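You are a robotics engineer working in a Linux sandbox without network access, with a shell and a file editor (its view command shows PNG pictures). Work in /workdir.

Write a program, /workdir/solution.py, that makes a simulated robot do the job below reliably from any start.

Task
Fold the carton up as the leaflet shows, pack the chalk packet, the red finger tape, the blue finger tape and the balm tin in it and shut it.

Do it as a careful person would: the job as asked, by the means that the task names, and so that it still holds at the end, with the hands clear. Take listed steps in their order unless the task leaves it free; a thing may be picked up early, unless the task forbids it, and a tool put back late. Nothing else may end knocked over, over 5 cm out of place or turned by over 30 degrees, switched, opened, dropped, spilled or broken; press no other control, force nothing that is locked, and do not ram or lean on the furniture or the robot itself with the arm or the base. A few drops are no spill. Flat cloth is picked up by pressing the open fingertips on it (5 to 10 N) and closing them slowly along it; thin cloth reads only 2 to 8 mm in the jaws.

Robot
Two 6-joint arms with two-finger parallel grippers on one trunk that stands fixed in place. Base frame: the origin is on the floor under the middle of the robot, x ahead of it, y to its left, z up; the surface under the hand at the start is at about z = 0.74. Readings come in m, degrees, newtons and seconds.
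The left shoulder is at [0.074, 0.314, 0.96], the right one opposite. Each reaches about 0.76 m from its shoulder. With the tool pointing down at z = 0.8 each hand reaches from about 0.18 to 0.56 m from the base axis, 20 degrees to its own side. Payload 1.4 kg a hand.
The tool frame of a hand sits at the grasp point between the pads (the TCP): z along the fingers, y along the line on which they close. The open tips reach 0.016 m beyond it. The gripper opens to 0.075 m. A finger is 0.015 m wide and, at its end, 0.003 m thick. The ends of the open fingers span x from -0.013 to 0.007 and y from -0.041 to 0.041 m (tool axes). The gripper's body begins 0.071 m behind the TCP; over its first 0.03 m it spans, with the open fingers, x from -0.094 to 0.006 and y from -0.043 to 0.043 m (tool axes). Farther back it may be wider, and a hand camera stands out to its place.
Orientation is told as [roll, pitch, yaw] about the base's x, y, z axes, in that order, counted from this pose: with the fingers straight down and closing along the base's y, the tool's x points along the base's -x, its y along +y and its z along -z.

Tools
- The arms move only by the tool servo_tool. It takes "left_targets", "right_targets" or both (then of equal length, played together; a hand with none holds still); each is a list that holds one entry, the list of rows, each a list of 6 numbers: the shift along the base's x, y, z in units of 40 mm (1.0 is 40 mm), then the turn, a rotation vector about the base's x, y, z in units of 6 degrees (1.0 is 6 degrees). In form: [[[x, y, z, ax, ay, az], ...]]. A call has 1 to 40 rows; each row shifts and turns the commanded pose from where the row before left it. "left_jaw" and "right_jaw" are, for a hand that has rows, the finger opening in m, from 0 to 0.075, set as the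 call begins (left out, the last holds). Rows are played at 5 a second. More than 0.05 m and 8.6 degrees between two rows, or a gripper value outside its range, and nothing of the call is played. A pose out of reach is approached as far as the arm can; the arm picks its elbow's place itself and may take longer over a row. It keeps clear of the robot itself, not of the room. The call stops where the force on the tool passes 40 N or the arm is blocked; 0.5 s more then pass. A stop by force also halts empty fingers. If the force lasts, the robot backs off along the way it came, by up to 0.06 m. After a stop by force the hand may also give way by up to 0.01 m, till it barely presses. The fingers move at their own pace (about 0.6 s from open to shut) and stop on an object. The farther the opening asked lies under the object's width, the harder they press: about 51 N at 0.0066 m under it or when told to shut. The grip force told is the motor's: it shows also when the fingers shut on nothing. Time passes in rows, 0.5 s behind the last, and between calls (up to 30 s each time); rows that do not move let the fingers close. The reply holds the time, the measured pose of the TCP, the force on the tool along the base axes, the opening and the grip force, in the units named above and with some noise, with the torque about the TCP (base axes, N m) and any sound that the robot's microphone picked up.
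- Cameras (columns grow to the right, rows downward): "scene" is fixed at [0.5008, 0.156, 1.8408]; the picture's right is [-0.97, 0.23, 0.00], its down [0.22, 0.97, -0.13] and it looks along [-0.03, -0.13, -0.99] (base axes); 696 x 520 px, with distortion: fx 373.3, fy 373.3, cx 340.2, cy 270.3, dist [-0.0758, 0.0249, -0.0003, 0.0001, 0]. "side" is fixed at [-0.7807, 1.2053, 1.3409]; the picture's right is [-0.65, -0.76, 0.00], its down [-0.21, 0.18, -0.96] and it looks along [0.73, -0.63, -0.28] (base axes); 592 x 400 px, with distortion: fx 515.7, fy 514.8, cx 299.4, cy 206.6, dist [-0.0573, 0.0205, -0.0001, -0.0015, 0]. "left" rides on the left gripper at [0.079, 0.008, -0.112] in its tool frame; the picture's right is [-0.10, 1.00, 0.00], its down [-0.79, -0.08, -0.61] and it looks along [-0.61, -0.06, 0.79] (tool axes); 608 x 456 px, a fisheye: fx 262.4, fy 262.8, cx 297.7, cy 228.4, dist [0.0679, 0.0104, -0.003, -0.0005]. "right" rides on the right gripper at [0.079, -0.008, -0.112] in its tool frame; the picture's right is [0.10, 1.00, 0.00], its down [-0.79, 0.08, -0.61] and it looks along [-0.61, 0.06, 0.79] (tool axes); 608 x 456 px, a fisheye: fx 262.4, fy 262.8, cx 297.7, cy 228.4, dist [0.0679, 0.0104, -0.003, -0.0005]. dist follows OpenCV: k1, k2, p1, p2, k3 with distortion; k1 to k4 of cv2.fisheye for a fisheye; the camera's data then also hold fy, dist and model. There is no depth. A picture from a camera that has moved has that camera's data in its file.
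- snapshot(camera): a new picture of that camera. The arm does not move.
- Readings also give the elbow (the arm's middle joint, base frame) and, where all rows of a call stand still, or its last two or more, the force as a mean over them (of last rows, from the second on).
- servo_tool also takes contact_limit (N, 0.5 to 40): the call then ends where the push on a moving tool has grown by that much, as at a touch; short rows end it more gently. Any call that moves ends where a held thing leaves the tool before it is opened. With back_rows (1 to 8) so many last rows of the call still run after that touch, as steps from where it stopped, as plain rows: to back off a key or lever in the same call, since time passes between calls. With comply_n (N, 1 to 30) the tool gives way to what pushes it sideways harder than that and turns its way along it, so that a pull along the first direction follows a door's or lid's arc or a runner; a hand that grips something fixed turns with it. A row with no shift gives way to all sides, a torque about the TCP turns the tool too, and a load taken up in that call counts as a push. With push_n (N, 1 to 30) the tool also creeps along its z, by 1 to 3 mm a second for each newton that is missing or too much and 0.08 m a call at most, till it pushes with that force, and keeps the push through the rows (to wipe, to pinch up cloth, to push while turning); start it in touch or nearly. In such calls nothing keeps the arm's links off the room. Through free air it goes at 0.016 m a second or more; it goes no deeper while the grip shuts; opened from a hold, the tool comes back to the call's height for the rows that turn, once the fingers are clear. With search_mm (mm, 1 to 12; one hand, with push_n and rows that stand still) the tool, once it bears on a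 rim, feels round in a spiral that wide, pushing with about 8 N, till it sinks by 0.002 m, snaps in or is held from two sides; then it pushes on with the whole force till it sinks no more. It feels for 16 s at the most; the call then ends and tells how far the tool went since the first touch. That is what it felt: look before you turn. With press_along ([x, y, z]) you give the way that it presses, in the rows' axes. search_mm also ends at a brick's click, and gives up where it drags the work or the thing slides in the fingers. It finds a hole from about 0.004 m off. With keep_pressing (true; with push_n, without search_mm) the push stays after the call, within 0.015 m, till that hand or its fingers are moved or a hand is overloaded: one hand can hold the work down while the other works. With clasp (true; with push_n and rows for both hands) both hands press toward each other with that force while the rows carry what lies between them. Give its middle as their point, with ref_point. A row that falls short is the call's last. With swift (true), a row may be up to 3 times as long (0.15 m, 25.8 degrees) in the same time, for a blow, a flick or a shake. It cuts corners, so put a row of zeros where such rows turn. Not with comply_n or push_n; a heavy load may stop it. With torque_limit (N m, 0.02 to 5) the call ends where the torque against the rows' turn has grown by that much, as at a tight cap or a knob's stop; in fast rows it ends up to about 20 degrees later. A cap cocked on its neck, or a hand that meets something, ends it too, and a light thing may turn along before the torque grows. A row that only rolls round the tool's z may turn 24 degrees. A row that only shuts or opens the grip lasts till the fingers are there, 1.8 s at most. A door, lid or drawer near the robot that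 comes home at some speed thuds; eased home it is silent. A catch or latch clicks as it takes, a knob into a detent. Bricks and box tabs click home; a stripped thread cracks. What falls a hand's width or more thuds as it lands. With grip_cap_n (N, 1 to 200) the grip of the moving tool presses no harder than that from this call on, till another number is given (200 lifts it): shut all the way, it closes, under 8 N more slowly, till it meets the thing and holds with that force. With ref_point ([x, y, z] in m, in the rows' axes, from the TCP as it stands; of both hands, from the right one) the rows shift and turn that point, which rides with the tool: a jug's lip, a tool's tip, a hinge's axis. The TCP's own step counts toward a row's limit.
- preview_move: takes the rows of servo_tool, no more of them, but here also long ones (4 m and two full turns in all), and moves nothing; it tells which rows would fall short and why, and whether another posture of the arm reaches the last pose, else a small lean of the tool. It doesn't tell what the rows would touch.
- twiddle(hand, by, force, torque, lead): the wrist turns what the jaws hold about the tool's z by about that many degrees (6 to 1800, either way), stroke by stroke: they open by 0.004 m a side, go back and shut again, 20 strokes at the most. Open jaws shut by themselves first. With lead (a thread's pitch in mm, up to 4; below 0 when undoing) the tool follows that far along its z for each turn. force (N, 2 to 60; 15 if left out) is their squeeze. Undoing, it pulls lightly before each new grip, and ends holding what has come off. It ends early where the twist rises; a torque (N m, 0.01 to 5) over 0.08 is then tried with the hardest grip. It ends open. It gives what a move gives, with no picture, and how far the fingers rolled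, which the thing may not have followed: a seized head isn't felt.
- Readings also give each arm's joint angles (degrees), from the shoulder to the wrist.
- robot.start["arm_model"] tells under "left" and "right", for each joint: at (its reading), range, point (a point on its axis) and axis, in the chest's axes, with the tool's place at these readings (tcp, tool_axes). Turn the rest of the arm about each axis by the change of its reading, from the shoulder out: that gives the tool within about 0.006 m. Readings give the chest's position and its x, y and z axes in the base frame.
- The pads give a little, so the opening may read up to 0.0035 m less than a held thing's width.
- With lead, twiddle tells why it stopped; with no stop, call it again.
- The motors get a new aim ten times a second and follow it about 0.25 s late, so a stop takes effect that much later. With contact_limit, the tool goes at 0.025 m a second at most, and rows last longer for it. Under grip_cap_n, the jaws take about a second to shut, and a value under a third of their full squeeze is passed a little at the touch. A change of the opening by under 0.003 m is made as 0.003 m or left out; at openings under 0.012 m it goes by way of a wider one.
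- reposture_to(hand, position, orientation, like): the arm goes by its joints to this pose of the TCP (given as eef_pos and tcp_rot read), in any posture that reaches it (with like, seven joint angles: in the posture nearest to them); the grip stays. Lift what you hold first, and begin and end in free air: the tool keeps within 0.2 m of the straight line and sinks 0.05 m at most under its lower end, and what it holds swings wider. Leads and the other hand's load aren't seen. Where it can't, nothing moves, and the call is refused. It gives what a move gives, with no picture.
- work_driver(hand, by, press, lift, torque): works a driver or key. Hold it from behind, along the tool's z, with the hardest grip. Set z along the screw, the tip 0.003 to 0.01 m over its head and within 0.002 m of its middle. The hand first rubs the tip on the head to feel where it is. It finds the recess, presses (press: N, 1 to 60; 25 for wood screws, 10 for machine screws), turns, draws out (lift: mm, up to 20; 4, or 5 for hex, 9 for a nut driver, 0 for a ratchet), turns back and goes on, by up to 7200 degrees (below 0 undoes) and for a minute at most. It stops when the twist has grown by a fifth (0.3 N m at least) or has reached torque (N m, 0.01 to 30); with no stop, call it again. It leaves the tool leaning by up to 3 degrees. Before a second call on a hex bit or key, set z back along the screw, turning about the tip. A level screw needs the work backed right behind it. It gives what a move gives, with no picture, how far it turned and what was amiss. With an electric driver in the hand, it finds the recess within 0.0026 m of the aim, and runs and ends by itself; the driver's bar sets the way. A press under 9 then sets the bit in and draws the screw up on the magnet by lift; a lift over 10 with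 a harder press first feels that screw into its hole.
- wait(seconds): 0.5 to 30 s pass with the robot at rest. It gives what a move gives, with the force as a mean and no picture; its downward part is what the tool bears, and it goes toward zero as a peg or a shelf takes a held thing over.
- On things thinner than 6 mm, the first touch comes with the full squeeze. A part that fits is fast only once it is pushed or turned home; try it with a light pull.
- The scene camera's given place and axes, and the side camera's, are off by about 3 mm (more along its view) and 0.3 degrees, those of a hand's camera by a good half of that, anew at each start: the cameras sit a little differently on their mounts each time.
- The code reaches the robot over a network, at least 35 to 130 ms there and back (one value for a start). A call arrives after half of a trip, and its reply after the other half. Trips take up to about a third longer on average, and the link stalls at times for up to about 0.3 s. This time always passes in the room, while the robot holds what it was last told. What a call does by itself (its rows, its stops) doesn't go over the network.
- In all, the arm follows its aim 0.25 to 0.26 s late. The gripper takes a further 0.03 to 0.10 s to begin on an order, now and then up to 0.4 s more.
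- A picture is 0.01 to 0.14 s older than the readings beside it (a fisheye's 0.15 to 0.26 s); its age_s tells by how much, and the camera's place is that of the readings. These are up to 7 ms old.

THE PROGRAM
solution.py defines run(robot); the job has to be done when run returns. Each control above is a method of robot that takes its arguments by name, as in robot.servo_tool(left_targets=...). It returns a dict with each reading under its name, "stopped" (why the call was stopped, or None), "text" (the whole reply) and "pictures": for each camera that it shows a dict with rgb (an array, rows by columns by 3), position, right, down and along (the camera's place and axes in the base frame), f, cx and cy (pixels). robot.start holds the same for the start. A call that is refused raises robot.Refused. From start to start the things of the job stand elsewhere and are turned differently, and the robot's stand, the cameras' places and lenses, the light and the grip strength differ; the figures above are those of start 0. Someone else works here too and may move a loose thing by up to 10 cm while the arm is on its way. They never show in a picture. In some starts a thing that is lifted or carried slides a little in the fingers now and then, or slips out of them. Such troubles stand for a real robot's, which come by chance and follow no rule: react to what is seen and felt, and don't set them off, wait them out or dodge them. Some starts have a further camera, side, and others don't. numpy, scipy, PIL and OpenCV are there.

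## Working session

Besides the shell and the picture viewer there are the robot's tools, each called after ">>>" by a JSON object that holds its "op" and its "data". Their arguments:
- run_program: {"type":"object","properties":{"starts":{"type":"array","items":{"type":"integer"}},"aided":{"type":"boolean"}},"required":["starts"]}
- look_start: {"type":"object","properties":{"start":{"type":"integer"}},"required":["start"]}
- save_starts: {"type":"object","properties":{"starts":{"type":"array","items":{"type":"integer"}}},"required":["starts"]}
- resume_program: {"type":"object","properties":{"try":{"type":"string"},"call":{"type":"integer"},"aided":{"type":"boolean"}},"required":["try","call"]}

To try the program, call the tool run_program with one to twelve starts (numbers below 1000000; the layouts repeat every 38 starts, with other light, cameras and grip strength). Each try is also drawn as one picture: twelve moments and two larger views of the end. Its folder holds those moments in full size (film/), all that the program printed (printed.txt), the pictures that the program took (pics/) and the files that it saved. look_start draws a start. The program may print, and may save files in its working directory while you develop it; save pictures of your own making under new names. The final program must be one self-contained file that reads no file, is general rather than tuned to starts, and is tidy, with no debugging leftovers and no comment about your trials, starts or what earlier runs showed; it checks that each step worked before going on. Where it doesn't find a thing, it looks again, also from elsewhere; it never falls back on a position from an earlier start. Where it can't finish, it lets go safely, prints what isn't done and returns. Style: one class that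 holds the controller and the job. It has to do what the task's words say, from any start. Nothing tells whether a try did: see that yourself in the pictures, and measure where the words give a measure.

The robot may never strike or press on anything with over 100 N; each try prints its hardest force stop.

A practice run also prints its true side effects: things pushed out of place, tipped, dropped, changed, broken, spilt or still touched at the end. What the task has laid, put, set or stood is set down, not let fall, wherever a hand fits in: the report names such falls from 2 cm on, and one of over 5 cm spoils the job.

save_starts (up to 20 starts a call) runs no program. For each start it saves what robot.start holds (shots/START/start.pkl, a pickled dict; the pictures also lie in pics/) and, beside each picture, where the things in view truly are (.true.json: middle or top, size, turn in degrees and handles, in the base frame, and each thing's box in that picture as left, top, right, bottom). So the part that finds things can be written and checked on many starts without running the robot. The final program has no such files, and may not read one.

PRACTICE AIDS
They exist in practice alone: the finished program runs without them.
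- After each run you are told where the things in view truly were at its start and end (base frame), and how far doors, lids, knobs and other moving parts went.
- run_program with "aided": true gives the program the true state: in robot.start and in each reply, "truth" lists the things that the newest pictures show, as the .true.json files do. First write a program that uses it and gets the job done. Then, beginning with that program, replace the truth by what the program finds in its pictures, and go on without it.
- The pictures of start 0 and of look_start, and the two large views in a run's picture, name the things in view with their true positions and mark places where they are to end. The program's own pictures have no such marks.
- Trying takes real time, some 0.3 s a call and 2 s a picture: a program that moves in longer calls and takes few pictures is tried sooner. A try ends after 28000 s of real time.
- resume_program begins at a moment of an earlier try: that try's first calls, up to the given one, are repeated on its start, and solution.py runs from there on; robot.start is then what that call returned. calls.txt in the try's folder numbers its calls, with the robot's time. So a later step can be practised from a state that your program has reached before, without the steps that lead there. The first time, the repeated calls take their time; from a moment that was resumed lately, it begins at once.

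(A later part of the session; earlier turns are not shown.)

```bash
cd /workdir; ls; wc -l src/*.py x_prim.py devtail.py
```

```text
__pycache__
build.py
cal23.pkl
cal24.pkl
cam.py
core.py
ctl.py
dev.py
devtail.py
e1.py
edge.py
fit0.py
go.sh
kin.py
last.sh
m1.png
m2.png
mont.py
off.py
old
pics
runs
shots
solution.py
src
start0
summ.py
t1.py
tab.py
x_prim.py
z23left.npy
z23right.npy
   77 src/a_head.py
   11 src/b_class.py
  212 src/c_arm.py
  179 x_prim.py
   46 devtail.py
  525 total
```

```bash
cd /workdir; cat src/a_head.py src/b_class.py src/c_arm.py
```

```text
"""Folds a flat mailer carton, packs four small things into it and shuts it."""
import re
from collections import namedtuple
from types import SimpleNamespace

import cv2
import numpy as np
from scipy.ndimage import map_coordinates
from scipy.optimize import least_squares
from scipy.spatial.transform import Rotation

HANDS = ("left", "right")
X, Y, UP = np.eye(3)
TABLE = 0.74
TIP = np.array([0, 0, 0.016])          # the fingertips, in the tool frame
JAW = 0.075                            # the widest opening
DOWN = np.diag([-1.0, 1.0, -1.0])      # the tool's axes at roll = pitch = yaw = 0

# The arms: which of the told joints move, and how these give way.
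JOINTS = [0, 1, 3, 4, 5, 6]
STIFFNESS = np.array([80.0, 80, 80, 10, 10, 10])               # N m / rad
FRICTION = np.radians([0.4, 1.35, 1.2, 1.05, 0.8, 0.58])       # lag behind the command
FLEX = np.radians([0.12, 0.08, 0.15, 0.55, 0.55, 0.55])        # unread bend per N m
GRIPPER_CORNERS = np.array([[-0.044, 0.075, -0.09], [-0.044, -0.075, -0.09], [0.1, 0, -0.12]])
CHEST_FRONT, CHEST_MARGIN = 0.15, 0.01
LINK_MASS = np.array([1.3, 1.0, 0.45, 0.4, 0.7])
# Likely size of an arm's errors: joint zeros, sag, base shift and tilt, link lengths, tool.
ARM_ERROR = np.r_[np.radians([2] * 6), np.radians([0.1, 0.2, 0.5, 0.5]), [0.004] * 3,
                  np.radians([0.4] * 2), [0.006] * 2, [0.002] * 3]

# A point of a path: the tool's `spot` is `at` a place, the tool has the axes `turn`
# and pushes there with `force`.
Way = namedtuple("Way", "at turn force spot", defaults=(np.zeros(3), TIP))


class Fault(Exception):
    """A step did not go as planned."""


def sin(degrees):
    return np.sin(np.radians(degrees))


def cos(degrees):
    return np.cos(np.radians(degrees))


def unit(vector):
    return np.asarray(vector, float) / np.linalg.norm(vector)


def spin(vector):
    """The rotation matrix of a rotation vector."""
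    return Rotation.from_rotvec(vector).as_matrix()


def about(axis, degrees):
    return spin(unit(axis) * np.radians(degrees))


def between(a, b):
    """The rotation vector that turns the axes a into the axes b."""
    return Rotation.from_matrix(b @ a.T).as_rotvec()


def square(matrix):
    """The nearest rotation matrix."""
    u, _, v = np.linalg.svd(matrix)
    return u @ v


def tool_axes(fingers, camera_side):
    """Tool axes from the way the fingers point and the side that the camera is on."""
    z = unit(fingers)
    x = unit(camera_side - z * (z @ camera_side))
    return np.stack([x, np.cross(z, x), z], 1)


class CartonPacker:
    """The controller and the job."""

    def __init__(self, robot):
        self.robot, self.now = robot, robot.start
        self.arms = {hand: self.make_arm(hand) for hand in HANDS}
        self.lost = set()       # hands whose commanded pose the robot has changed by itself
        for hand in HANDS:
            self.take_over(hand)

    # ------------------------------------------------------------------ the arms

    def make_arm(self, hand):
        start = self.robot.start
        model = start["arm_model"][hand]
        origin, chest = np.array(start["chest position"]), np.array(start["chest axes"]).T
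        return SimpleNamespace(
            zero=np.radians(model["at"])[JOINTS], limits=np.radians(model["range"])[JOINTS],
            points=np.array(model["point"])[JOINTS] @ chest.T + origin,
            axes=np.array([unit(chest @ model["axis"][j]) for j in JOINTS]),
            tcp=chest @ model["tcp"] + origin, turn=square(chest @ np.array(model["tool_axes"]).T),
            error=np.zeros(len(ARM_ERROR)))

    def chain(self, hand, q):
        """By the told model: TCP, tool axes, Jacobian, and the joints' places and axes."""
        arm = self.arms[hand]
        turn, shift, points, axes = np.eye(3), np.zeros(3), [], []
        for point, axis, step in zip(arm.points, arm.axes, spin(arm.axes * (q - arm.zero)[:, None])):
            points.append(turn @ point + shift)
            axes.append(turn @ axis)
            shift = shift + turn @ (point - step @ point)
            turn = turn @ step
        tcp, points, axes = turn @ arm.tcp + shift, np.array(points), np.array(axes)
        return tcp, turn @ arm.turn, np.vstack([np.cross(axes, tcp - points).T, axes.T]), points, axes

    def true_pose(self, hand, q, error=None):
        """Where the tool truly is when the joints read q."""
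        e = self.arms[hand].error if error is None else error
        tcp, turn, _, points, axes = self.chain(hand, q)
        centres = np.vstack([(points[1:4] + points[2:5]) / 2, points[4], tcp + turn @ [-0.044, 0, -0.1]])
        mass = np.cumsum(LINK_MASS[::-1])[::-1]
        moment = np.cumsum((centres * LINK_MASS[:, None])[::-1], 0)[::-1] - mass[:, None] * points[1:]
        weight = (axes[1:] * np.cross(moment, -9.81 * UP)).sum(1)[:4] - [9, 5, 0.5, 0]
        tcp, turn, _, points, _ = self.chain(hand, q + e[:6] + np.r_[0, e[6:10] * weight, 0])
        tcp = tcp + e[15:17] @ (points[2:4] - points[1:3]) + turn @ e[17:20]
        tilt = spin(np.r_[e[13:15], 0])
        return points[0] + tilt @ (tcp - points[0]) + e[10:13], tilt @ turn

    def solve(self, hand, tcp, turn, q):
        """The joint readings near q that truly give this pose, or None if it is out of reach."""
        limits = self.arms[hand].limits
        for _ in range(50):
            here, axes = self.true_pose(hand, q)
            miss = np.r_[tcp - here, 0.2 * between(axes, turn)]
            if np.linalg.norm(miss) < 2e-4:
                return q
            jacobian = self.chain(hand, q)[2] * np.repeat([1, 0.2], 3)[:, None]
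            step = np.linalg.solve(jacobian.T @ jacobian + 1e-5 * np.eye(6), jacobian.T @ miss)
            q = np.clip(q + step * min(1, 0.4 / np.abs(step).max()), limits[:, 0] + 0.05, limits[:, 1] - 0.05)
        return None

    def posture(self, hand, way):
        """The usual, elbow-up joint angles for a point of a path, or None."""
        foot = self.arms[hand].points[0]
        heading = np.arctan2(way.at[1] - foot[1], way.at[0] - foot[0])
        first = self.arms[hand].axes[0, 2] * heading
        return self.solve(hand, way.at - way.turn @ way.spot, way.turn,
                          np.r_[first, np.radians([30, 100, 30, 90, 0])])

    def comfortable(self, hand, ways):
        """Whether the arm can follow the ways, clear of its limits and of the robot itself."""
        arm, q, rows = self.arms[hand], self.posture(hand, ways[0]), []
        tcp, turn = self.chain(hand, arm.command)[:2]
        for way in ways:
            q = None if q is None else self.solve(hand, way.at - way.turn @ way.spot, way.turn, q)
            if q is None or q[2] < np.radians(45):
                return False
            command = q + way.force @ self.lever(hand, q, way.spot) * (1 / STIFFNESS + FLEX)
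            to, axes = self.chain(hand, command)[:2]
            to = to - CHEST_MARGIN * X * (to[0] < 0.35)
            if (np.minimum(command - arm.limits[:, 0], arm.limits[:, 1] - command).min() < np.radians(4)
                    or (to + GRIPPER_CORNERS @ axes.T)[:, 0].min() < CHEST_FRONT):
                return False
            rows.append(np.r_[(to - tcp) / 0.04, np.degrees(between(turn, axes)) / 6].tolist())
            tcp, turn = to, axes
        return "would fall" not in self.call("preview_move", **{hand + "_targets": [rows]})["text"]

    def choose(self, hand, plans):
        """The first of the plans (each a list of ways) that suits the arm."""
        for ways in plans:
            if self.comfortable(hand, ways):
                return ways
        raise Fault(f"the {hand} hand cannot reach the work")

    def joints(self, hand):
        """The joint readings, sharpened by the finer reading of the tool's pose."""
        q = np.radians(self.now[hand + "_joint angles"])[JOINTS]
        tcp, turn, jacobian, _, _ = self.chain(hand, q)
        read = Rotation.from_euler("xyz", self.now[hand + "_tcp_rot"], degrees=True).as_matrix() @ DOWN
        miss = np.r_[self.now[hand + "_eef_pos"] - tcp, between(turn, read)]
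        return q + np.clip(0.5 * np.linalg.lstsq(jacobian, miss, rcond=1e-2)[0], -0.002, 0.002)

    def load(self, hand):
        """The joint torques that go into pushing on something."""
        arm = self.arms[hand]
        return STIFFNESS * (arm.command - self.joints(hand) - FRICTION * arm.heading)

    def pose(self, hand):
        return self.true_pose(hand, self.joints(hand) - FLEX * self.load(hand))

    def place_of(self, hand, spot=TIP):
        tcp, turn = self.pose(hand)
        return tcp + turn @ spot

    def lever(self, hand, q, spot):
        """The Jacobian of a spot of the tool."""
        _, turn, jacobian, _, _ = self.chain(hand, q)
        return jacobian[:3] + np.cross(jacobian[3:].T, turn @ spot).T

    def push(self, hand, spot=TIP):
        """The force with which the spot pushes, told mostly by the joints with least friction."""
        weight = 1 / (FRICTION * STIFFNESS)
        lever = self.lever(hand, self.joints(hand), spot)
        return np.linalg.lstsq(lever.T * weight[:, None], self.load(hand) * weight, rcond=None)[0]

    def aim(self, hand, spot=TIP):
        """The last point of the hand's path."""
        tcp, turn = self.true_pose(hand, self.arms[hand].goal)
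        return Way(tcp + turn @ spot, turn, self.arms[hand].force, spot)

    def width(self, hand):
        return self.now[hand + "_width"]

    def call(self, control, **arguments):
        reply = getattr(self.robot, control)(**arguments)
        if "left_eef_pos" in reply:
            self.now = reply
        return reply

    def take_over(self, hand):
        """Plan on from where the arm reads, as the robot does after a stop."""
        arm = self.arms[hand]
        arm.goal = arm.command = self.joints(hand)
        arm.heading, arm.force, arm.spot = np.zeros(6), np.zeros(3), TIP

    def line(self, hand, ways, step, degrees):
        """Rows (joints, force, spot) along straight lines through the ways."""
        q, last, rows = self.arms[hand].goal, self.aim(hand, ways[0].spot), []
        for way in ways:
            turn = between(last.turn, way.turn)
            count = int(np.ceil(max(np.linalg.norm(way.at - last.at) / step, 1e-3,
                                    np.degrees(np.linalg.norm(turn)) / degrees,
                                    np.linalg.norm(way.force - last.force) / 3)))
            for part in np.arange(1, count + 1) / count:
                at, force, spot = (last[k] + part * (way[k] - last[k]) for k in (0, 2, 3))
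                axes = spin(turn * part) @ last.turn
                q = self.solve(hand, at - axes @ spot, axes, q)
                if q is None:
                    raise Fault(f"the {hand} hand cannot reach {at.round(3)}")
                rows.append(np.r_[q, force, spot])
            last = way
        return rows

    def move(self, paths, step=0.02, degrees=5, jaws=None, cap=None):
        """Move one hand or both along their ways, by at most `step` and `degrees` a row."""
        self.play({hand: self.line(hand, [ways] if isinstance(ways, Way) else ways, step, degrees)
                   for hand, ways in paths.items()}, jaws, cap)

    def grip(self, hand, opening, cap=None, rows=5):
        arm = self.arms[hand]
        self.play({hand: [np.r_[arm.goal, arm.force, arm.spot]] * rows}, {hand: opening}, cap, ease=False)

    def play(self, plans, jaws=None, cap=None, ease=True):
        """Play planned rows; the command leads them by what friction and the push will take."""
        commands, ends = {}, {}
        longest = max(len(plan) for plan in plans.values())
        ramp = np.arange(longest + 3 if ease and longest > 1 else longest)
        pace = np.minimum(1, np.minimum((ramp + 1) / 2.5, (len(ramp) - ramp) / 4)) if ease else ramp * 0 + 1
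        for hand, plan in plans.items():
            arm = self.arms[hand]
            plan = np.array([np.r_[arm.goal, arm.force, arm.spot]] + list(plan))
            along = np.cumsum(pace) / pace.sum() * (len(plan) - 1)
            plan = np.stack([np.interp(along, np.arange(len(plan)), column) for column in plan.T], 1)
            goal, heading, commands[hand] = arm.goal, arm.heading, []
            for q, force, spot in zip(plan[:, :6], plan[:, 6:9], plan[:, 9:]):
                heading, goal = np.clip(heading + (q - goal) / np.radians(0.15), -1, 1), q
                command = q + FRICTION * heading + force @ self.lever(hand, q, spot) * (1 / STIFFNESS + FLEX)
                commands[hand].append(np.clip(command, arm.limits[:, 0] + 0.02, arm.limits[:, 1] - 0.02))
            ends[hand] = dict(goal=goal, heading=heading, force=force, spot=spot)
        extras = {hand + "_jaw": float(np.clip(opening, 0, JAW)) for hand, opening in (jaws or {}).items()}
        self.send(commands, dict(extras, grip_cap_n=cap) if cap else extras)
        for hand, end in ends.items():
            vars(self.arms[hand]).update(end)

    def rows(self, hand, commands):
        """The rows of servo_tool that lead through these commanded joint angles."""
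        poses = [self.chain(hand, q)[:2] for q in [self.arms[hand].command, *commands]]
        return np.array([np.r_[(b[0] - a[0]) / 0.04, np.degrees(between(a[1], b[1])) / 6]
                         for a, b in zip(poses, poses[1:])])

    def send(self, commands, extras):
        """Send commanded joint angles to the robot, as many at a time as it takes."""
        hands = list(commands)
        todo = np.array(list(commands.values()))
        while todo.shape[1]:
            rows = np.array([self.rows(hand, part) for hand, part in zip(hands, todo)])
            size = np.maximum(np.linalg.norm(rows[..., :3], axis=2) / 1.2, np.linalg.norm(rows[..., 3:], axis=2) / 1.4)
            split = size.max(0).astype(int) + 1
            count = np.searchsorted(np.cumsum(split), 40, side="right")
            rows = np.repeat(rows[:, :count] / split[:count, None], split[:count], axis=1)
            order = {hand + "_targets": [part.tolist()] for hand, part in zip(hands, rows)}
            if np.abs(rows).max() > 1e-6 and "would fall" in self.call("preview_move", **order)["text"]:
                raise Fault("a move would fall short")
            stopped = self.call("servo_tool", **order, **extras)["stopped"]
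            for hand, part in zip(hands, todo):
                self.arms[hand].command = self.joints(hand) if stopped else part[count - 1]
            if stopped and "held thing left" not in stopped:
                self.lost |= set(HANDS)
                raise Fault(stopped)
            if stopped:
                count = np.searchsorted(np.cumsum(split), int(re.search(r"row (\d+)", stopped)[1]))
            todo = todo[:, count:]
```

```bash
cd /workdir; cat devtail.py x_prim.py go.sh last.sh build.py
```

```text
import pickle, os, glob, traceback
np.set_printoptions(precision=3,suppress=True,linewidth=200)
class Dev(CartonPacker):
    def __init__(s,robot,res=None):
        s.f=open('log.txt','w'); s.k=0; s.truth=robot.start.get('truth') or []; s.quiet=False; s.ang={}
        if res:
            d=glob.glob(f'/workdir/runs/{res[0]:03d}_*')[0]; s.__dict__.update(pickle.load(open(f'{d}/st_{res[1]}.pkl','rb'))); s.robot=robot
        else: super().__init__(robot)
    def log(s,*a): print(s.k,*a,file=s.f,flush=True)
    def mark(s,name):
        s.log('#### stage',name); pickle.dump({k:v for k,v in vars(s).items() if k not in('robot','f')},open(f'st_{name}.pkl','wb'))
    def call(s,control,**a):
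        s.k+=1; r=super().call(control,**a)
        print(s.k,control,r['text'],file=open('texts.txt','a'))
        if control=='preview_move' and 'would fall' in r['text']: s.log('!! SHORT',r['text'][:160])
        if control=='servo_tool':
            if r['stopped']: s.log('!! STOP',r['stopped'])
            for l in r['text'].split('\n'):
                if any(w in l for w in('sound','heard','click','thud')): s.log('   SOUND',l[-150:])
        if control=='snapshot':
            c=a['camera']; cv2.imwrite(f'p{s.k:04d}{c[:2]}.png',r['pictures'][c]['rgb'][...,::-1]); s.truth=r.get('truth') or []
            pickle.dump(dict(c=c,pic=r['pictures'][c],truth=s.truth,pose={h:s.pose(h) for h in HANDS},q={h:s.joints(h)-FLEX*s.load(h) for h in HANDS},now={k:v for k,v in r.items() if k not in('pictures','truth','text')}),open(f'p{s.k:04d}{c[:2]}.pkl','wb'))
            s.ang.update({t['name'][7:]:t['now'] for t in s.truth if 'now' in t})
            s.log('   ',c,' '.join(f"{''.join(w[0] for w in t['name'].split()[1:])}={t['now']:.0f}" for t in s.truth if 'now' in t and abs(t['now'])>.5),*[(t['centre'],t['yaw'],t['tilt']) for t in s.truth if t['name']=='carton'])
        return r
    def play(s,plans,*a,**k):
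        super().play(plans,*a,**k)
        if s.quiet: return
        for h in plans:
            t=s.arms[h].spot; w=s.aim(h,t); p=s.place_of(h,t)
            s.log(h[0],(p*1e3).round(),'err',((p-w.at)*1e3).round(1),'dr',np.degrees(between(w.turn,s.pose(h)[1])).round(),'F',s.push(h,t).round(),'w',round(s.width(h)*1e3,1),'g',s.now[h+'_gripper_force'])
    def peek(s,c='scene'):
        s.call('snapshot',camera=c)
        for t in s.truth:
            if t['name']=='carton': s.origin=np.r_[t['centre'][:2],TABLE]; s.frame=about(UP,t['yaw'])
    def at(s,x,y,z=0): return s.origin+s.frame@[x,y,z]
def stages(robot,L,res=None,seed=23):
    c=Dev(robot,res); on=True
    if not res and seed is not None:
        for h in HANDS: c.arms[h].error=np.load(f'/workdir/z{seed}{h}.npy')
    try:
        for f in L:
            on=on or f.__name__==res[1]
            if on: c.mark(f.__name__); f(c)
        c.mark('end')
    except Exception as x: c.log('EXC',[(f.name,f.lineno) for f in traceback.extract_tb(x.__traceback__)],repr(x)); c.call('snapshot',camera='scene')
def sgn(h): return 1 if h=='left' else -1
def lift(c,h,z=.09,turn=None):
    w=c.aim(h); c.move({h:[Way(w.at,w.turn),Way(np.r_[w.at[:2],TABLE+z],w.turn)]})
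def park(c,h):
    lift(c,h,.13); c.move({h:Way(np.array([.33,.33*sgn(h),.88]),DOWN)})
def hold(c,h,P,R,F=22):
    q=c.quiet; c.quiet=True
    c.move({h:Way(P+.09*UP,R)},jaws={h:0},cap=200); c.move({h:Way(P+.009*UP,R)},step=.012); c.quiet=q; c.move({h:Way(P+.003*UP,R,-F*UP)},step=.004)
def drag(c,x,y,yaw,F=12):
    c.peek(); pts={'left':np.array([0,-.06,.003]),'right':np.array([0,.22,.003])}; D=about(UP,yaw); O=np.array([x,y,TABLE])
    a={h:c.at(*pts[h]) for h in HANDS}; b={h:O+D@pts[h] for h in HANDS}; R=DOWN
    c.quiet=True
    c.move({h:Way(a[h]+.06*UP,R) for h in HANDS},jaws={h:0 for h in HANDS},cap=200); c.move({h:Way(a[h]+.006*UP,R) for h in HANDS},step=.012); c.quiet=False
    c.move({h:Way(a[h],R,-F*UP) for h in HANDS},step=.004)
    off={h:(c.place_of(h)-a[h])*[1,1,0] for h in HANDS}
    f={h:unit(b[h]-a[h])*F*.45-F*UP for h in HANDS}
    c.move({h:[Way(a[h],R,f[h]),Way(b[h],R,f[h])] for h in HANDS},step=.008)
    for i in range(1):
        miss={h:(b[h]+off[h]-c.place_of(h))*[1,1,0] for h in HANDS}
        if max(np.linalg.norm(m) for m in miss.values())<.003: break
        f={h:f[h]+miss[h]*200 for h in HANDS}; c.move({h:Way(b[h],R,f[h]) for h in HANDS})
    p={h:np.r_[c.place_of(h)[:2],TABLE+.003] for h in HANDS}
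    c.move({h:[Way(p[h],R,-F*UP),Way(p[h],R),Way(p[h]+.1*UP,R)] for h in HANDS}); c.peek()
def pinch(c,h,H,u,r,cam,a0,top,P=25,N=9,F=3,deg=2):
    e=np.cross(UP,u); e*=np.sign(e@cam)
    T=lambda rho:tool_axes(u*sin(rho)-UP*cos(rho),e)
    sg=np.sign(T(0)[:,1]@u); B=lambda w:np.array([0,-sg*(w/2+.001),.016])
    d=JAW-r*cos(a0)-.005; b=H-u*d+.003*UP; r0=-2.2
    c.quiet=True
    c.move({h:Way(b+.05*UP,T(r0),spot=B(JAW))},jaws={h:JAW},cap=200)
    c.move({h:Way(b+.006*UP,T(r0),spot=B(JAW))},step=.012)
    mid=B(JAW)*[1,.3,1]
    c.move({h:Way(b+T(r0)@(mid-B(JAW)),T(r0),-P*UP,mid)},step=.004)
    c.grip(h,.066,cap=200,rows=3); w1=c.width(h); c.grip(h,.045,cap=N,rows=2); w=c.width(h)
    d=w-r*cos(a0); hh=r*sin(a0); b=c.place_of(h,B(w)); b[2]=TABLE+.003; out=f'pinch a0={a0:.0f} N={N} F={F} P={P} w0={w1*1e3:.1f},{w*1e3:.1f}'
    last=r0
    for rho in np.arange(12,top+1,11):
        c.move({h:Way(b,T(rho),-P*UP-u*F,B(c.width(h)-.002))},degrees=deg,jaws={h:0.035}); last=rho
        out+=f' | {rho} w{c.width(h)*1e3:.1f} g{c.now[h+"_gripper_force"]}'
        if c.width(h)<r-.003: break
    w=c.width(h)
    c.move({h:Way(b,T(last),-5*UP,spot=B(w))},jaws={h:JAW},cap=200)
    c.move({h:[Way(b+.004*UP,T(last),spot=B(JAW)),Way(b+.05*UP,T(last/2),spot=B(JAW))]}); c.quiet=False; c.log(out); c.peek(h)
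def arc(c,h,H,u,r,cam,a0,end,lean=15,tilt=7,k=.22,N=5,g=None):
    w=JAW; e=np.cross(UP,u); e=e*np.sign(e@cam)
    R=about(np.cross(UP,e),lean)@tool_axes(-u*sin(tilt)-UP*cos(tilt),e)
    T=np.array([.002,np.sign(R[:,1]@u)*w/2,.016])
    rad=lambda a:u*cos(a)+UP*sin(a); tan=lambda a:-u*sin(a)+UP*cos(a)
    def P(a):
        m=min(.010,r*sin(a)-.002); return H+.0015*UP+(rad(a)*r-m*UP-u*m*sin(tilt) if a<86-tilt else rad(a)*(r-m)-tan(a)*.0015)
    c.quiet=True
    c.move({h:Way(P(a0)+u*.012+.06*UP,R,spot=T)},jaws={h:w},cap=200); c.move({h:Way(P(a0)+u*.012,R,spot=T)},step=.012); c.quiet=False
    L=[Way(P(a0),R,-rad(a0)*N,T)]
    for a in np.linspace(a0+4,end,int((end-a0)/4)):
        n=N*np.clip((75-a)/40,0,1); L.append(Way(P(a),R,-rad(a)*n+tan(a)*k*min(1,(a-a0)/15)/(r-(.01 if a>80 else 0))*(.85 if a>50 else 1),T))
    c.move({h:L},step=.01); c.peek(h)
    c.move({h:[Way(H+rad(a)*(r-.008)-tan(a)*.003,R,spot=T) for a in np.arange(end,85,-12)]+[Way(H+u*.012+UP*.08,R,spot=T)]},step=.015); c.peek(h)
HR=about(X,30)@DOWN; HL=about(X,-30)@DOWN
def place(c): drag(c,.405,.085,180)
def pinches(c):
    c.move({'right':Way(np.array([.33,-.25,.88]),DOWN)})
    for s,n in((-1,'left side'),(1,'right side')):
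        for i in range(4):
            a=c.ang.get(n,0)
            if a>18: break
            lift(c,'left',.06)
            pinch(c,'left',c.at(s*.0965,-.02),s*c.frame[:,0],.0492,Y,a,34)
def arcs(c):
    lift(c,'left',.1); c.move({'left':Way(c.at(0,-.1,.11),c.aim('left').turn)})
    hold(c,'right',c.at(0,.065),HR); c.peek('left')
    for s,n in((-1,'left side'),(1,'right side')):
        arc(c,'left',c.at(s*.0965,-.025),s*c.frame[:,0],.0492,Y,c.ang[n],145)
def ear1(c,h,sx,sy,a0):
    out,o=sx*c.frame[:,0],sy*c.frame[:,1]; H=c.at(sx*.0965,sy*.078,.012); r=.047
    def plan(ahead,lean,tilt):
        L=[]
        for i,a in enumerate(np.r_[a0-17,a0-3,np.linspace(a0+5,85,10),60,30]):
            e=o*cos(a)-out*sin(a); t=-o*sin(a)-out*cos(a); y=np.interp(a,[0,50],[0,ahead]); cam=o*cos(y)-out*sin(y); f=-o*sin(y)-out*cos(y)
            R=tool_axes(-UP-cam*np.tan(np.radians(lean))+f*np.tan(np.radians(tilt)),cam)
            L.append(Way(H+e*r-t*np.interp(a-y,[0,60],[.0015,.007])+UP*.008*np.clip(a/60,0,1),R,t*2*(1<i<12),np.array([0,-np.sign(R[:,1]@f)*.03,.016])))
        c.var=(ahead,lean,tilt)
        return [L[0]._replace(at=L[0].at+.05*UP)]+L+[L[-1]._replace(at=L[-1].at+.045*UP)]
    c.quiet=True; c.grip(h,.06,cap=200,rows=3)
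    L=c.choose(h,(plan(a,l,t) for a in(35,20,5) for l,t in((20,8),(28,8),(28,3)))); c.log('ear1',sx,sy,c.var)
    c.move({h:L[0]}); c.move({h:L[1]},step=.012); c.move({h:L[2:7]},step=.012); c.peek(h); c.move({h:L[7:13]},step=.012); c.peek(h); c.move({h:L[13:]},step=.012); c.peek(h)
def ear2(c,h,sx,sy,a0,last):
    out,o=sx*c.frame[:,0],sy*c.frame[:,1]; H=c.at(sx*.0975,sy*.078,.027); r=.041
    end=180-np.degrees(np.arcsin((last-.006)/r))
    A=np.r_[a0-25,a0,65,80,100,115,130,145,end]; W=np.r_[[.055]*5,.050,.044,.034,last]
    def plan(ahead,lean,tilt):
        L=[]
        for i,(a,w) in enumerate(zip(A,W)):
            e=o*cos(a)-out*sin(a); t=-o*sin(a)-out*cos(a); y=np.interp(a,[40,105],[ahead,0]); cam=o*cos(y)-out*sin(y)
            R=tool_axes(-UP*cos(lean)-cam*sin(lean)+X*sin(tilt),cam)
            L.append(Way(H+e*r-t*.006,R,t*np.interp(a,[a0,70,100,130],[0,1.5,1.5,0]),np.array([0,np.sign(R[:,1]@-out)*(w/2+.002),.016])))
        c.var=(ahead,lean,tilt)
        return [L[0]._replace(at=L[0].at+.038*UP)]+L+[L[-1]._replace(at=L[-1].at+.04*UP)]
    L=c.choose(h,(plan(a,l,t) for a in(30,15,0) for l,t in((20,0),(28,0),(20,-6),(28,6),(28,12)))); c.log('ear2',sx,sy,c.var)
    c.move({h:L[0]},jaws={h:.055}); c.move({h:L[1]},step=.012)
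    c.move({h:L[2:6]},step=.012); c.peek(h)
    c.move({h:L[6:8]},step=.008,jaws={h:W[6]}); c.quiet=False; c.move({h:L[8:10]},step=.008,jaws={h:last}); c.peek(h)
    c.quiet=True
    c.move({h:L[10]},step=.008,jaws={h:last+.012}); c.peek(h); c.quiet=False
def ear(c,h,sx,sy,last):
    n=('right' if sx>0 else 'left')+(' back' if sy>0 else ' front')+' ear'
    ear1(c,h,sx,sy,c.ang[n]); ear2(c,h,sx,sy,c.ang[n],last)
def sides(c):
    c.peek('left')
    for s,n in((1,'right side'),(-1,'left side')):
        c.move({'left':Way(c.at(0,-.05,.1),c.aim('left').turn)})
        for F in(12,14,16):
            if c.ang[n]<87.5: press(c,'left',c.at(s*.0965,-.025),s*c.frame[:,0],.0492,Y,150,F,[15])
def back_ears(c):
    lift(c,'right',.09); c.move({'right':Way(c.at(0,.16,.09),tool_axes(-UP,-Y))})
    hold(c,'left',c.at(0,-.05),HL,15); c.peek('right')
    ear(c,'right',1,1,.014); ear(c,'right',-1,1,.014)
def front_ears(c):
    lift(c,'left',.09); c.move({'left':Way(c.at(0,-.16,.09),tool_axes(-UP,Y))}); lift(c,'right',.1)
    hold(c,'right',c.at(0,.108),HR,24); c.peek('left')
    ear(c,'left',1,-1,.014); ear(c,'left',-1,-1,.014)
def front_pinch(c):
    lift(c,'left',.09); c.move({'left':Way(c.at(0,-.15,.09),DOWN)}); c.peek('left')
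    for i in range(3):
        a=c.ang['wall top']+c.ang['inner wall']
        if a>15: break
        pinch(c,'left',c.at(0,-.134),-c.frame[:,1],.050,-X,a,34,N=11)
def chain_end(c,back=0):
    a=np.cumsum([c.ang[n] for n in('front wall','wall top','inner wall')]); L=np.array([.0492,.0067,.0466-back])
    return -.0815-L@cos(a),.0015+L@sin(a)
def front_up(c):
    lift(c,'right',.1); hold(c,'right',c.at(.01,.01),about(X,18)@DOWN,22); c.peek('left')
    h='left'; ex,ey=c.frame[:,0],c.frame[:,1]; y,z=chain_end(c); tilt=45
    R=tool_axes(ey*sin(tilt)-UP*cos(tilt),-X); T=np.array([0,np.sign(R[:,1]@-ey)*JAW/2,.016])
    p=c.at(0,y+z-.006,.005); r=-(y+z-.006)-.0815
    c.move({h:Way(c.at(0,y-.012,.06),R,spot=T)},jaws={h:JAW},cap=200); c.move({h:Way(c.at(0,y-.012,.005),R,spot=T)},step=.012)
    rad=lambda a:-ey*cos(a)+UP*sin(a); tan=lambda a:ey*sin(a)+UP*cos(a)
    L=[Way(p,R,ey*2,T)]
    for a in np.linspace(8,105,16):
        L.append(Way(c.at(0,-.0815)+rad(a)*np.interp(a,[4,30,100],[r,.072,.07]),R,-rad(a)*np.interp(a,[30,60],[2,0])+tan(a)*3.5*min(1,a/20),T))
    c.move({h:L[:1]},step=.01); c.peek(h); c.move({h:L[1:6]},step=.01); c.peek(h);c.move({h:L[6:11]},step=.01); c.peek(h); c.move({h:L[11:]},step=.01); c.peek(h)
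    c.move({h:[Way(c.at(0,-.11,.07),R,spot=T),Way(c.at(0,-.15,.075),R,spot=T),Way(c.at(0,-.17,.12),R,spot=T)]}); c.peek(h)
def front_roll(c):
    h='left'; ex,ey=c.frame[:,0],c.frame[:,1]; y,z=chain_end(c,.014); R=tool_axes(-UP,ex); x=-.025
    B=lambda w:np.array([0,np.sign(R[:,1]@ey)*(w/2+.001),.016]); T=B(JAW); c.quiet=True
    c.move({h:Way(c.at(x,y-.025,.12),R,spot=T)},jaws={h:JAW},cap=200); c.move({h:Way(c.at(x,y-.025,z),R,spot=T)},step=.012)
    def P(b,r=.036,F=5):
        t=ey*cos(b)-UP*sin(b); return Way(c.at(x,-.0815+.0067*min(1,b/180)+r*sin(b),.049+r*cos(b))-t*.003,R,t*F,T)
    c.move({h:[Way(c.at(x,y-.005,z),R,spot=T),P(0,.036,3)]},step=.01)
    for bs in((15,30,45),(60,75,90),(105,120,135)):
        c.move({h:[P(b) for b in bs]},step=.008); c.peek(h)
    w=.045; c.move({h:P(150,.036,2)._replace(spot=B(w))},jaws={h:w},step=.006)
    c.quiet=False; c.move({h:Way(c.at(x,-.078,.016),tool_axes(-UP+ex*.2,ex))},jaws={h:.009},step=.006); c.grip(h,.009,rows=3); c.peek(h)
def top(c):
    h='right'; ex,ey=c.frame[:,0],c.frame[:,1]; lift(c,h,.09); R=tool_axes(-UP*cos(25)-ex*sin(25),ey)
    c.move({h:[Way(c.at(.07,.03,.09),R),Way(c.at(.07,-.076,.075),R)]}); c.move({h:Way(c.at(.07,-.076,.058),R)},step=.005); c.peek(h)
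    for F in(10,18,25,31):
        c.move({h:Way(c.at(.07,-.076,.054),R,-F*UP)}); c.peek('left')
    c.call('wait',seconds=5); c.peek('left'); lift(c,h,.09); c.peek(h); c.grip('left',.03); c.peek('left'); lift(c,'left',.1); c.peek('left')
def press(c,h,H,u,r,cam,end,F,secs,lean=15,tilt=7):
    e=np.cross(UP,u); e=e*np.sign(e@cam)
    R=about(np.cross(UP,e),lean)@tool_axes(-u*sin(tilt)-UP*cos(tilt),e); T=np.array([.002,np.sign(R[:,1]@u)*JAW/2,.016])
    rad=lambda a:u*cos(a)+UP*sin(a); tan=lambda a:-u*sin(a)+UP*cos(a); c.quiet=True
    P=lambda a:H+.0015*UP+rad(a)*(r-.011)-tan(a)*.0015
    c.move({h:[Way(H+u*.035+UP*.08,R,spot=T),Way(H+u*.035+UP*.035,R,spot=T)]},step=.015)
    c.quiet=False
    c.move({h:[Way(P(a),R,unit(tan(a)-UP*np.interp(a,[120,150],[0,1]))*np.interp(a,[70,135,end+.1],[0,5,F]),T) for a in np.linspace(75,end,14)]},step=.01); c.peek(h)
    for t in secs: c.call('wait',seconds=t); c.peek(h)
    c.quiet=True; c.move({h:[Way(H+rad(a)*(r-.008)-tan(a)*.003,R,spot=T) for a in np.arange(end,85,-12)]+[Way(H+u*.012+UP*.08,R,spot=T)]},step=.015); c.peek(h); c.quiet=False
def creep(c):
    s=1; H=c.at(s*.0965,-.025); u=s*c.frame[:,0]
    press(c,'left',H,u,.0492,Y,140,5.5,[15,15])
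    press(c,'left',H,u,.0492,Y,140,5.5,[30,30])
    press(c,'left',H,u,.0492,Y,140,5.5,[30,30,30,30])
    s=-1; H=c.at(s*.0965,-.025); u=s*c.frame[:,0]; c.move({'left':Way(c.at(0,-.05,.1),c.aim('left').turn)})
    press(c,'left',H,u,.0492,Y,146,8,[])
    press(c,'left',H,u,.0492,Y,146,8,[30])
    press(c,'left',H,u,.0492,Y,152,11,[])
    press(c,'left',H,u,.0492,Y,160,14,[])
    c.call('wait',seconds=30); c.peek('left')
#!/bin/bash
# go.sh "f1,f2" RUN STAGE
cd /workdir; cat x_prim.py > e1.py
if [ -n "$2" ]; then echo "def run(robot): stages(robot,[$1],res=($2,'$3'))" >> e1.py; grep "#### stage $3\$" runs/$(printf %03d $2)_*/log.txt; else echo "def run(robot): stages(robot,[$1])" >> e1.py; fi
python3 build.py e1.py
#!/bin/bash
cd /workdir; D=$(ls -d runs/*|tail -1); echo $D; tail -n ${3:-80} $D/log.txt; F=$(ls $D/p[0-9]*.png 2>/dev/null| tail -n ${1:-12}); [ -n "$F" ] && python3 mont.py m1.png ${4:-4} ${2:-.6} $F
# python3 build.py [experiment file]  -> solution.py (with dev tail when an experiment is given)
import sys,glob
s=''.join(open(f).read() for f in sorted(glob.glob('/workdir/src/*.py')))
open('/workdir/core.py','w').write(s)
if len(sys.argv)>1: s+='\n\n'+open('/workdir/devtail.py').read()+'\n'+open(sys.argv[1]).read()
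open('/workdir/solution.py','w').write(s)
compile(s,'solution.py','exec')
```

```bash
cd /workdir; ./last.sh 12 .6 40 4; cat mont.py; ls runs/041_start23 | head -50
```

```text
runs/041_start23
361 #### stage front_roll
370     left iw=33 wt=22 fw=92 lfe=105 rs=83 rbe=79 lbe=87 rfe=102 ls=84 ([0.388, 0.082, 0.741], -177.0, 0)
373     left wt=51 iw=39 fw=92 lfe=106 rs=83 rbe=79 lbe=87 rfe=103 ls=84 ([0.388, 0.082, 0.741], -177.0, 0)
376     left wt=37 iw=68 fw=91 lfe=102 rs=84 rbe=79 rfe=100 lbe=87 ls=84 ([0.388, 0.082, 0.741], -177.0, 0)
380 l [411. 163. 761.] err [1.9 2.2 5. ] dr [ 1. -0.  0.] F [-0. -1. -2.] w 9.0 g 5.2
381 l [411. 163. 761.] err [2.  2.  5.3] dr [1. 0. 0.] F [-0. -1. -2.] w 9.0 g 5.1
382     left iw=119 fw=90 wt=61 lfe=90 rs=88 rbe=79 rfe=90 lbe=87 ls=88 ([0.388, 0.082, 0.741], -177.0, 0)
382 #### stage top
384 r [377.  71. 828.] err [-1.1 -0.6 -2.5] dr [-0.  0. -0.] F [ 0. -0.  1.] w 0.0 g 42.6
385 !! SHORT right hand would fall short: row 5, 6, 7, 26, 27, 28, 29, 30 (row 5: the arm would meet the other arm; short by 0.003 m and 4.0 degrees; no clear posture reache
385 EXC [('stages', 346), ('top', 504), ('move', 244), ('play', 329), ('play', 269), ('send', 291)] Fault('a move would fall short')
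386     scene iw=119 fw=90 wt=61 lfe=90 rfe=90 ls=88 rs=88 rbe=79 lbe=87 ([0.388, 0.082, 0.742], -177.0, 0)
import sys,cv2,numpy as np,glob
# mont.py out cols scale files...
out,cols,sc=sys.argv[1],int(sys.argv[2]),float(sys.argv[3]); fs=sys.argv[4:]
ims=[]
for f in fs:
    i=cv2.imread(f); i=cv2.resize(i,None,fx=sc,fy=sc,interpolation=cv2.INTER_CUBIC if sc>1 else cv2.INTER_AREA)
    i=np.clip(255*(i/255.)**0.75,0,255).astype(np.uint8)
    cv2.putText(i,f.split('/')[-1][:-4],(3,14),0,0.5,(0,255,255),1); ims.append(i)
H=max(i.shape[0] for i in ims);W=max(i.shape[1] for i in ims)
ims=[cv2.copyMakeBorder(i,0,H-i.shape[0],0,W-i.shape[1],0) for i in ims]
while len(ims)%cols: ims.append(ims[0]*0)
cv2.imwrite(out,np.vstack([np.hstack(ims[i:i+cols]) for i in range(0,len(ims),cols)]))
calls.txt
film
film.png
log.txt
p0370le.pkl
p0370le.png
p0373le.pkl
p0373le.png
p0376le.pkl
p0376le.png
p0382le.pkl
p0382le.png
p0386sc.pkl
p0386sc.png
pics
printed.txt
solution.py
st_front_roll.pkl
st_top.pkl
texts.txt
```

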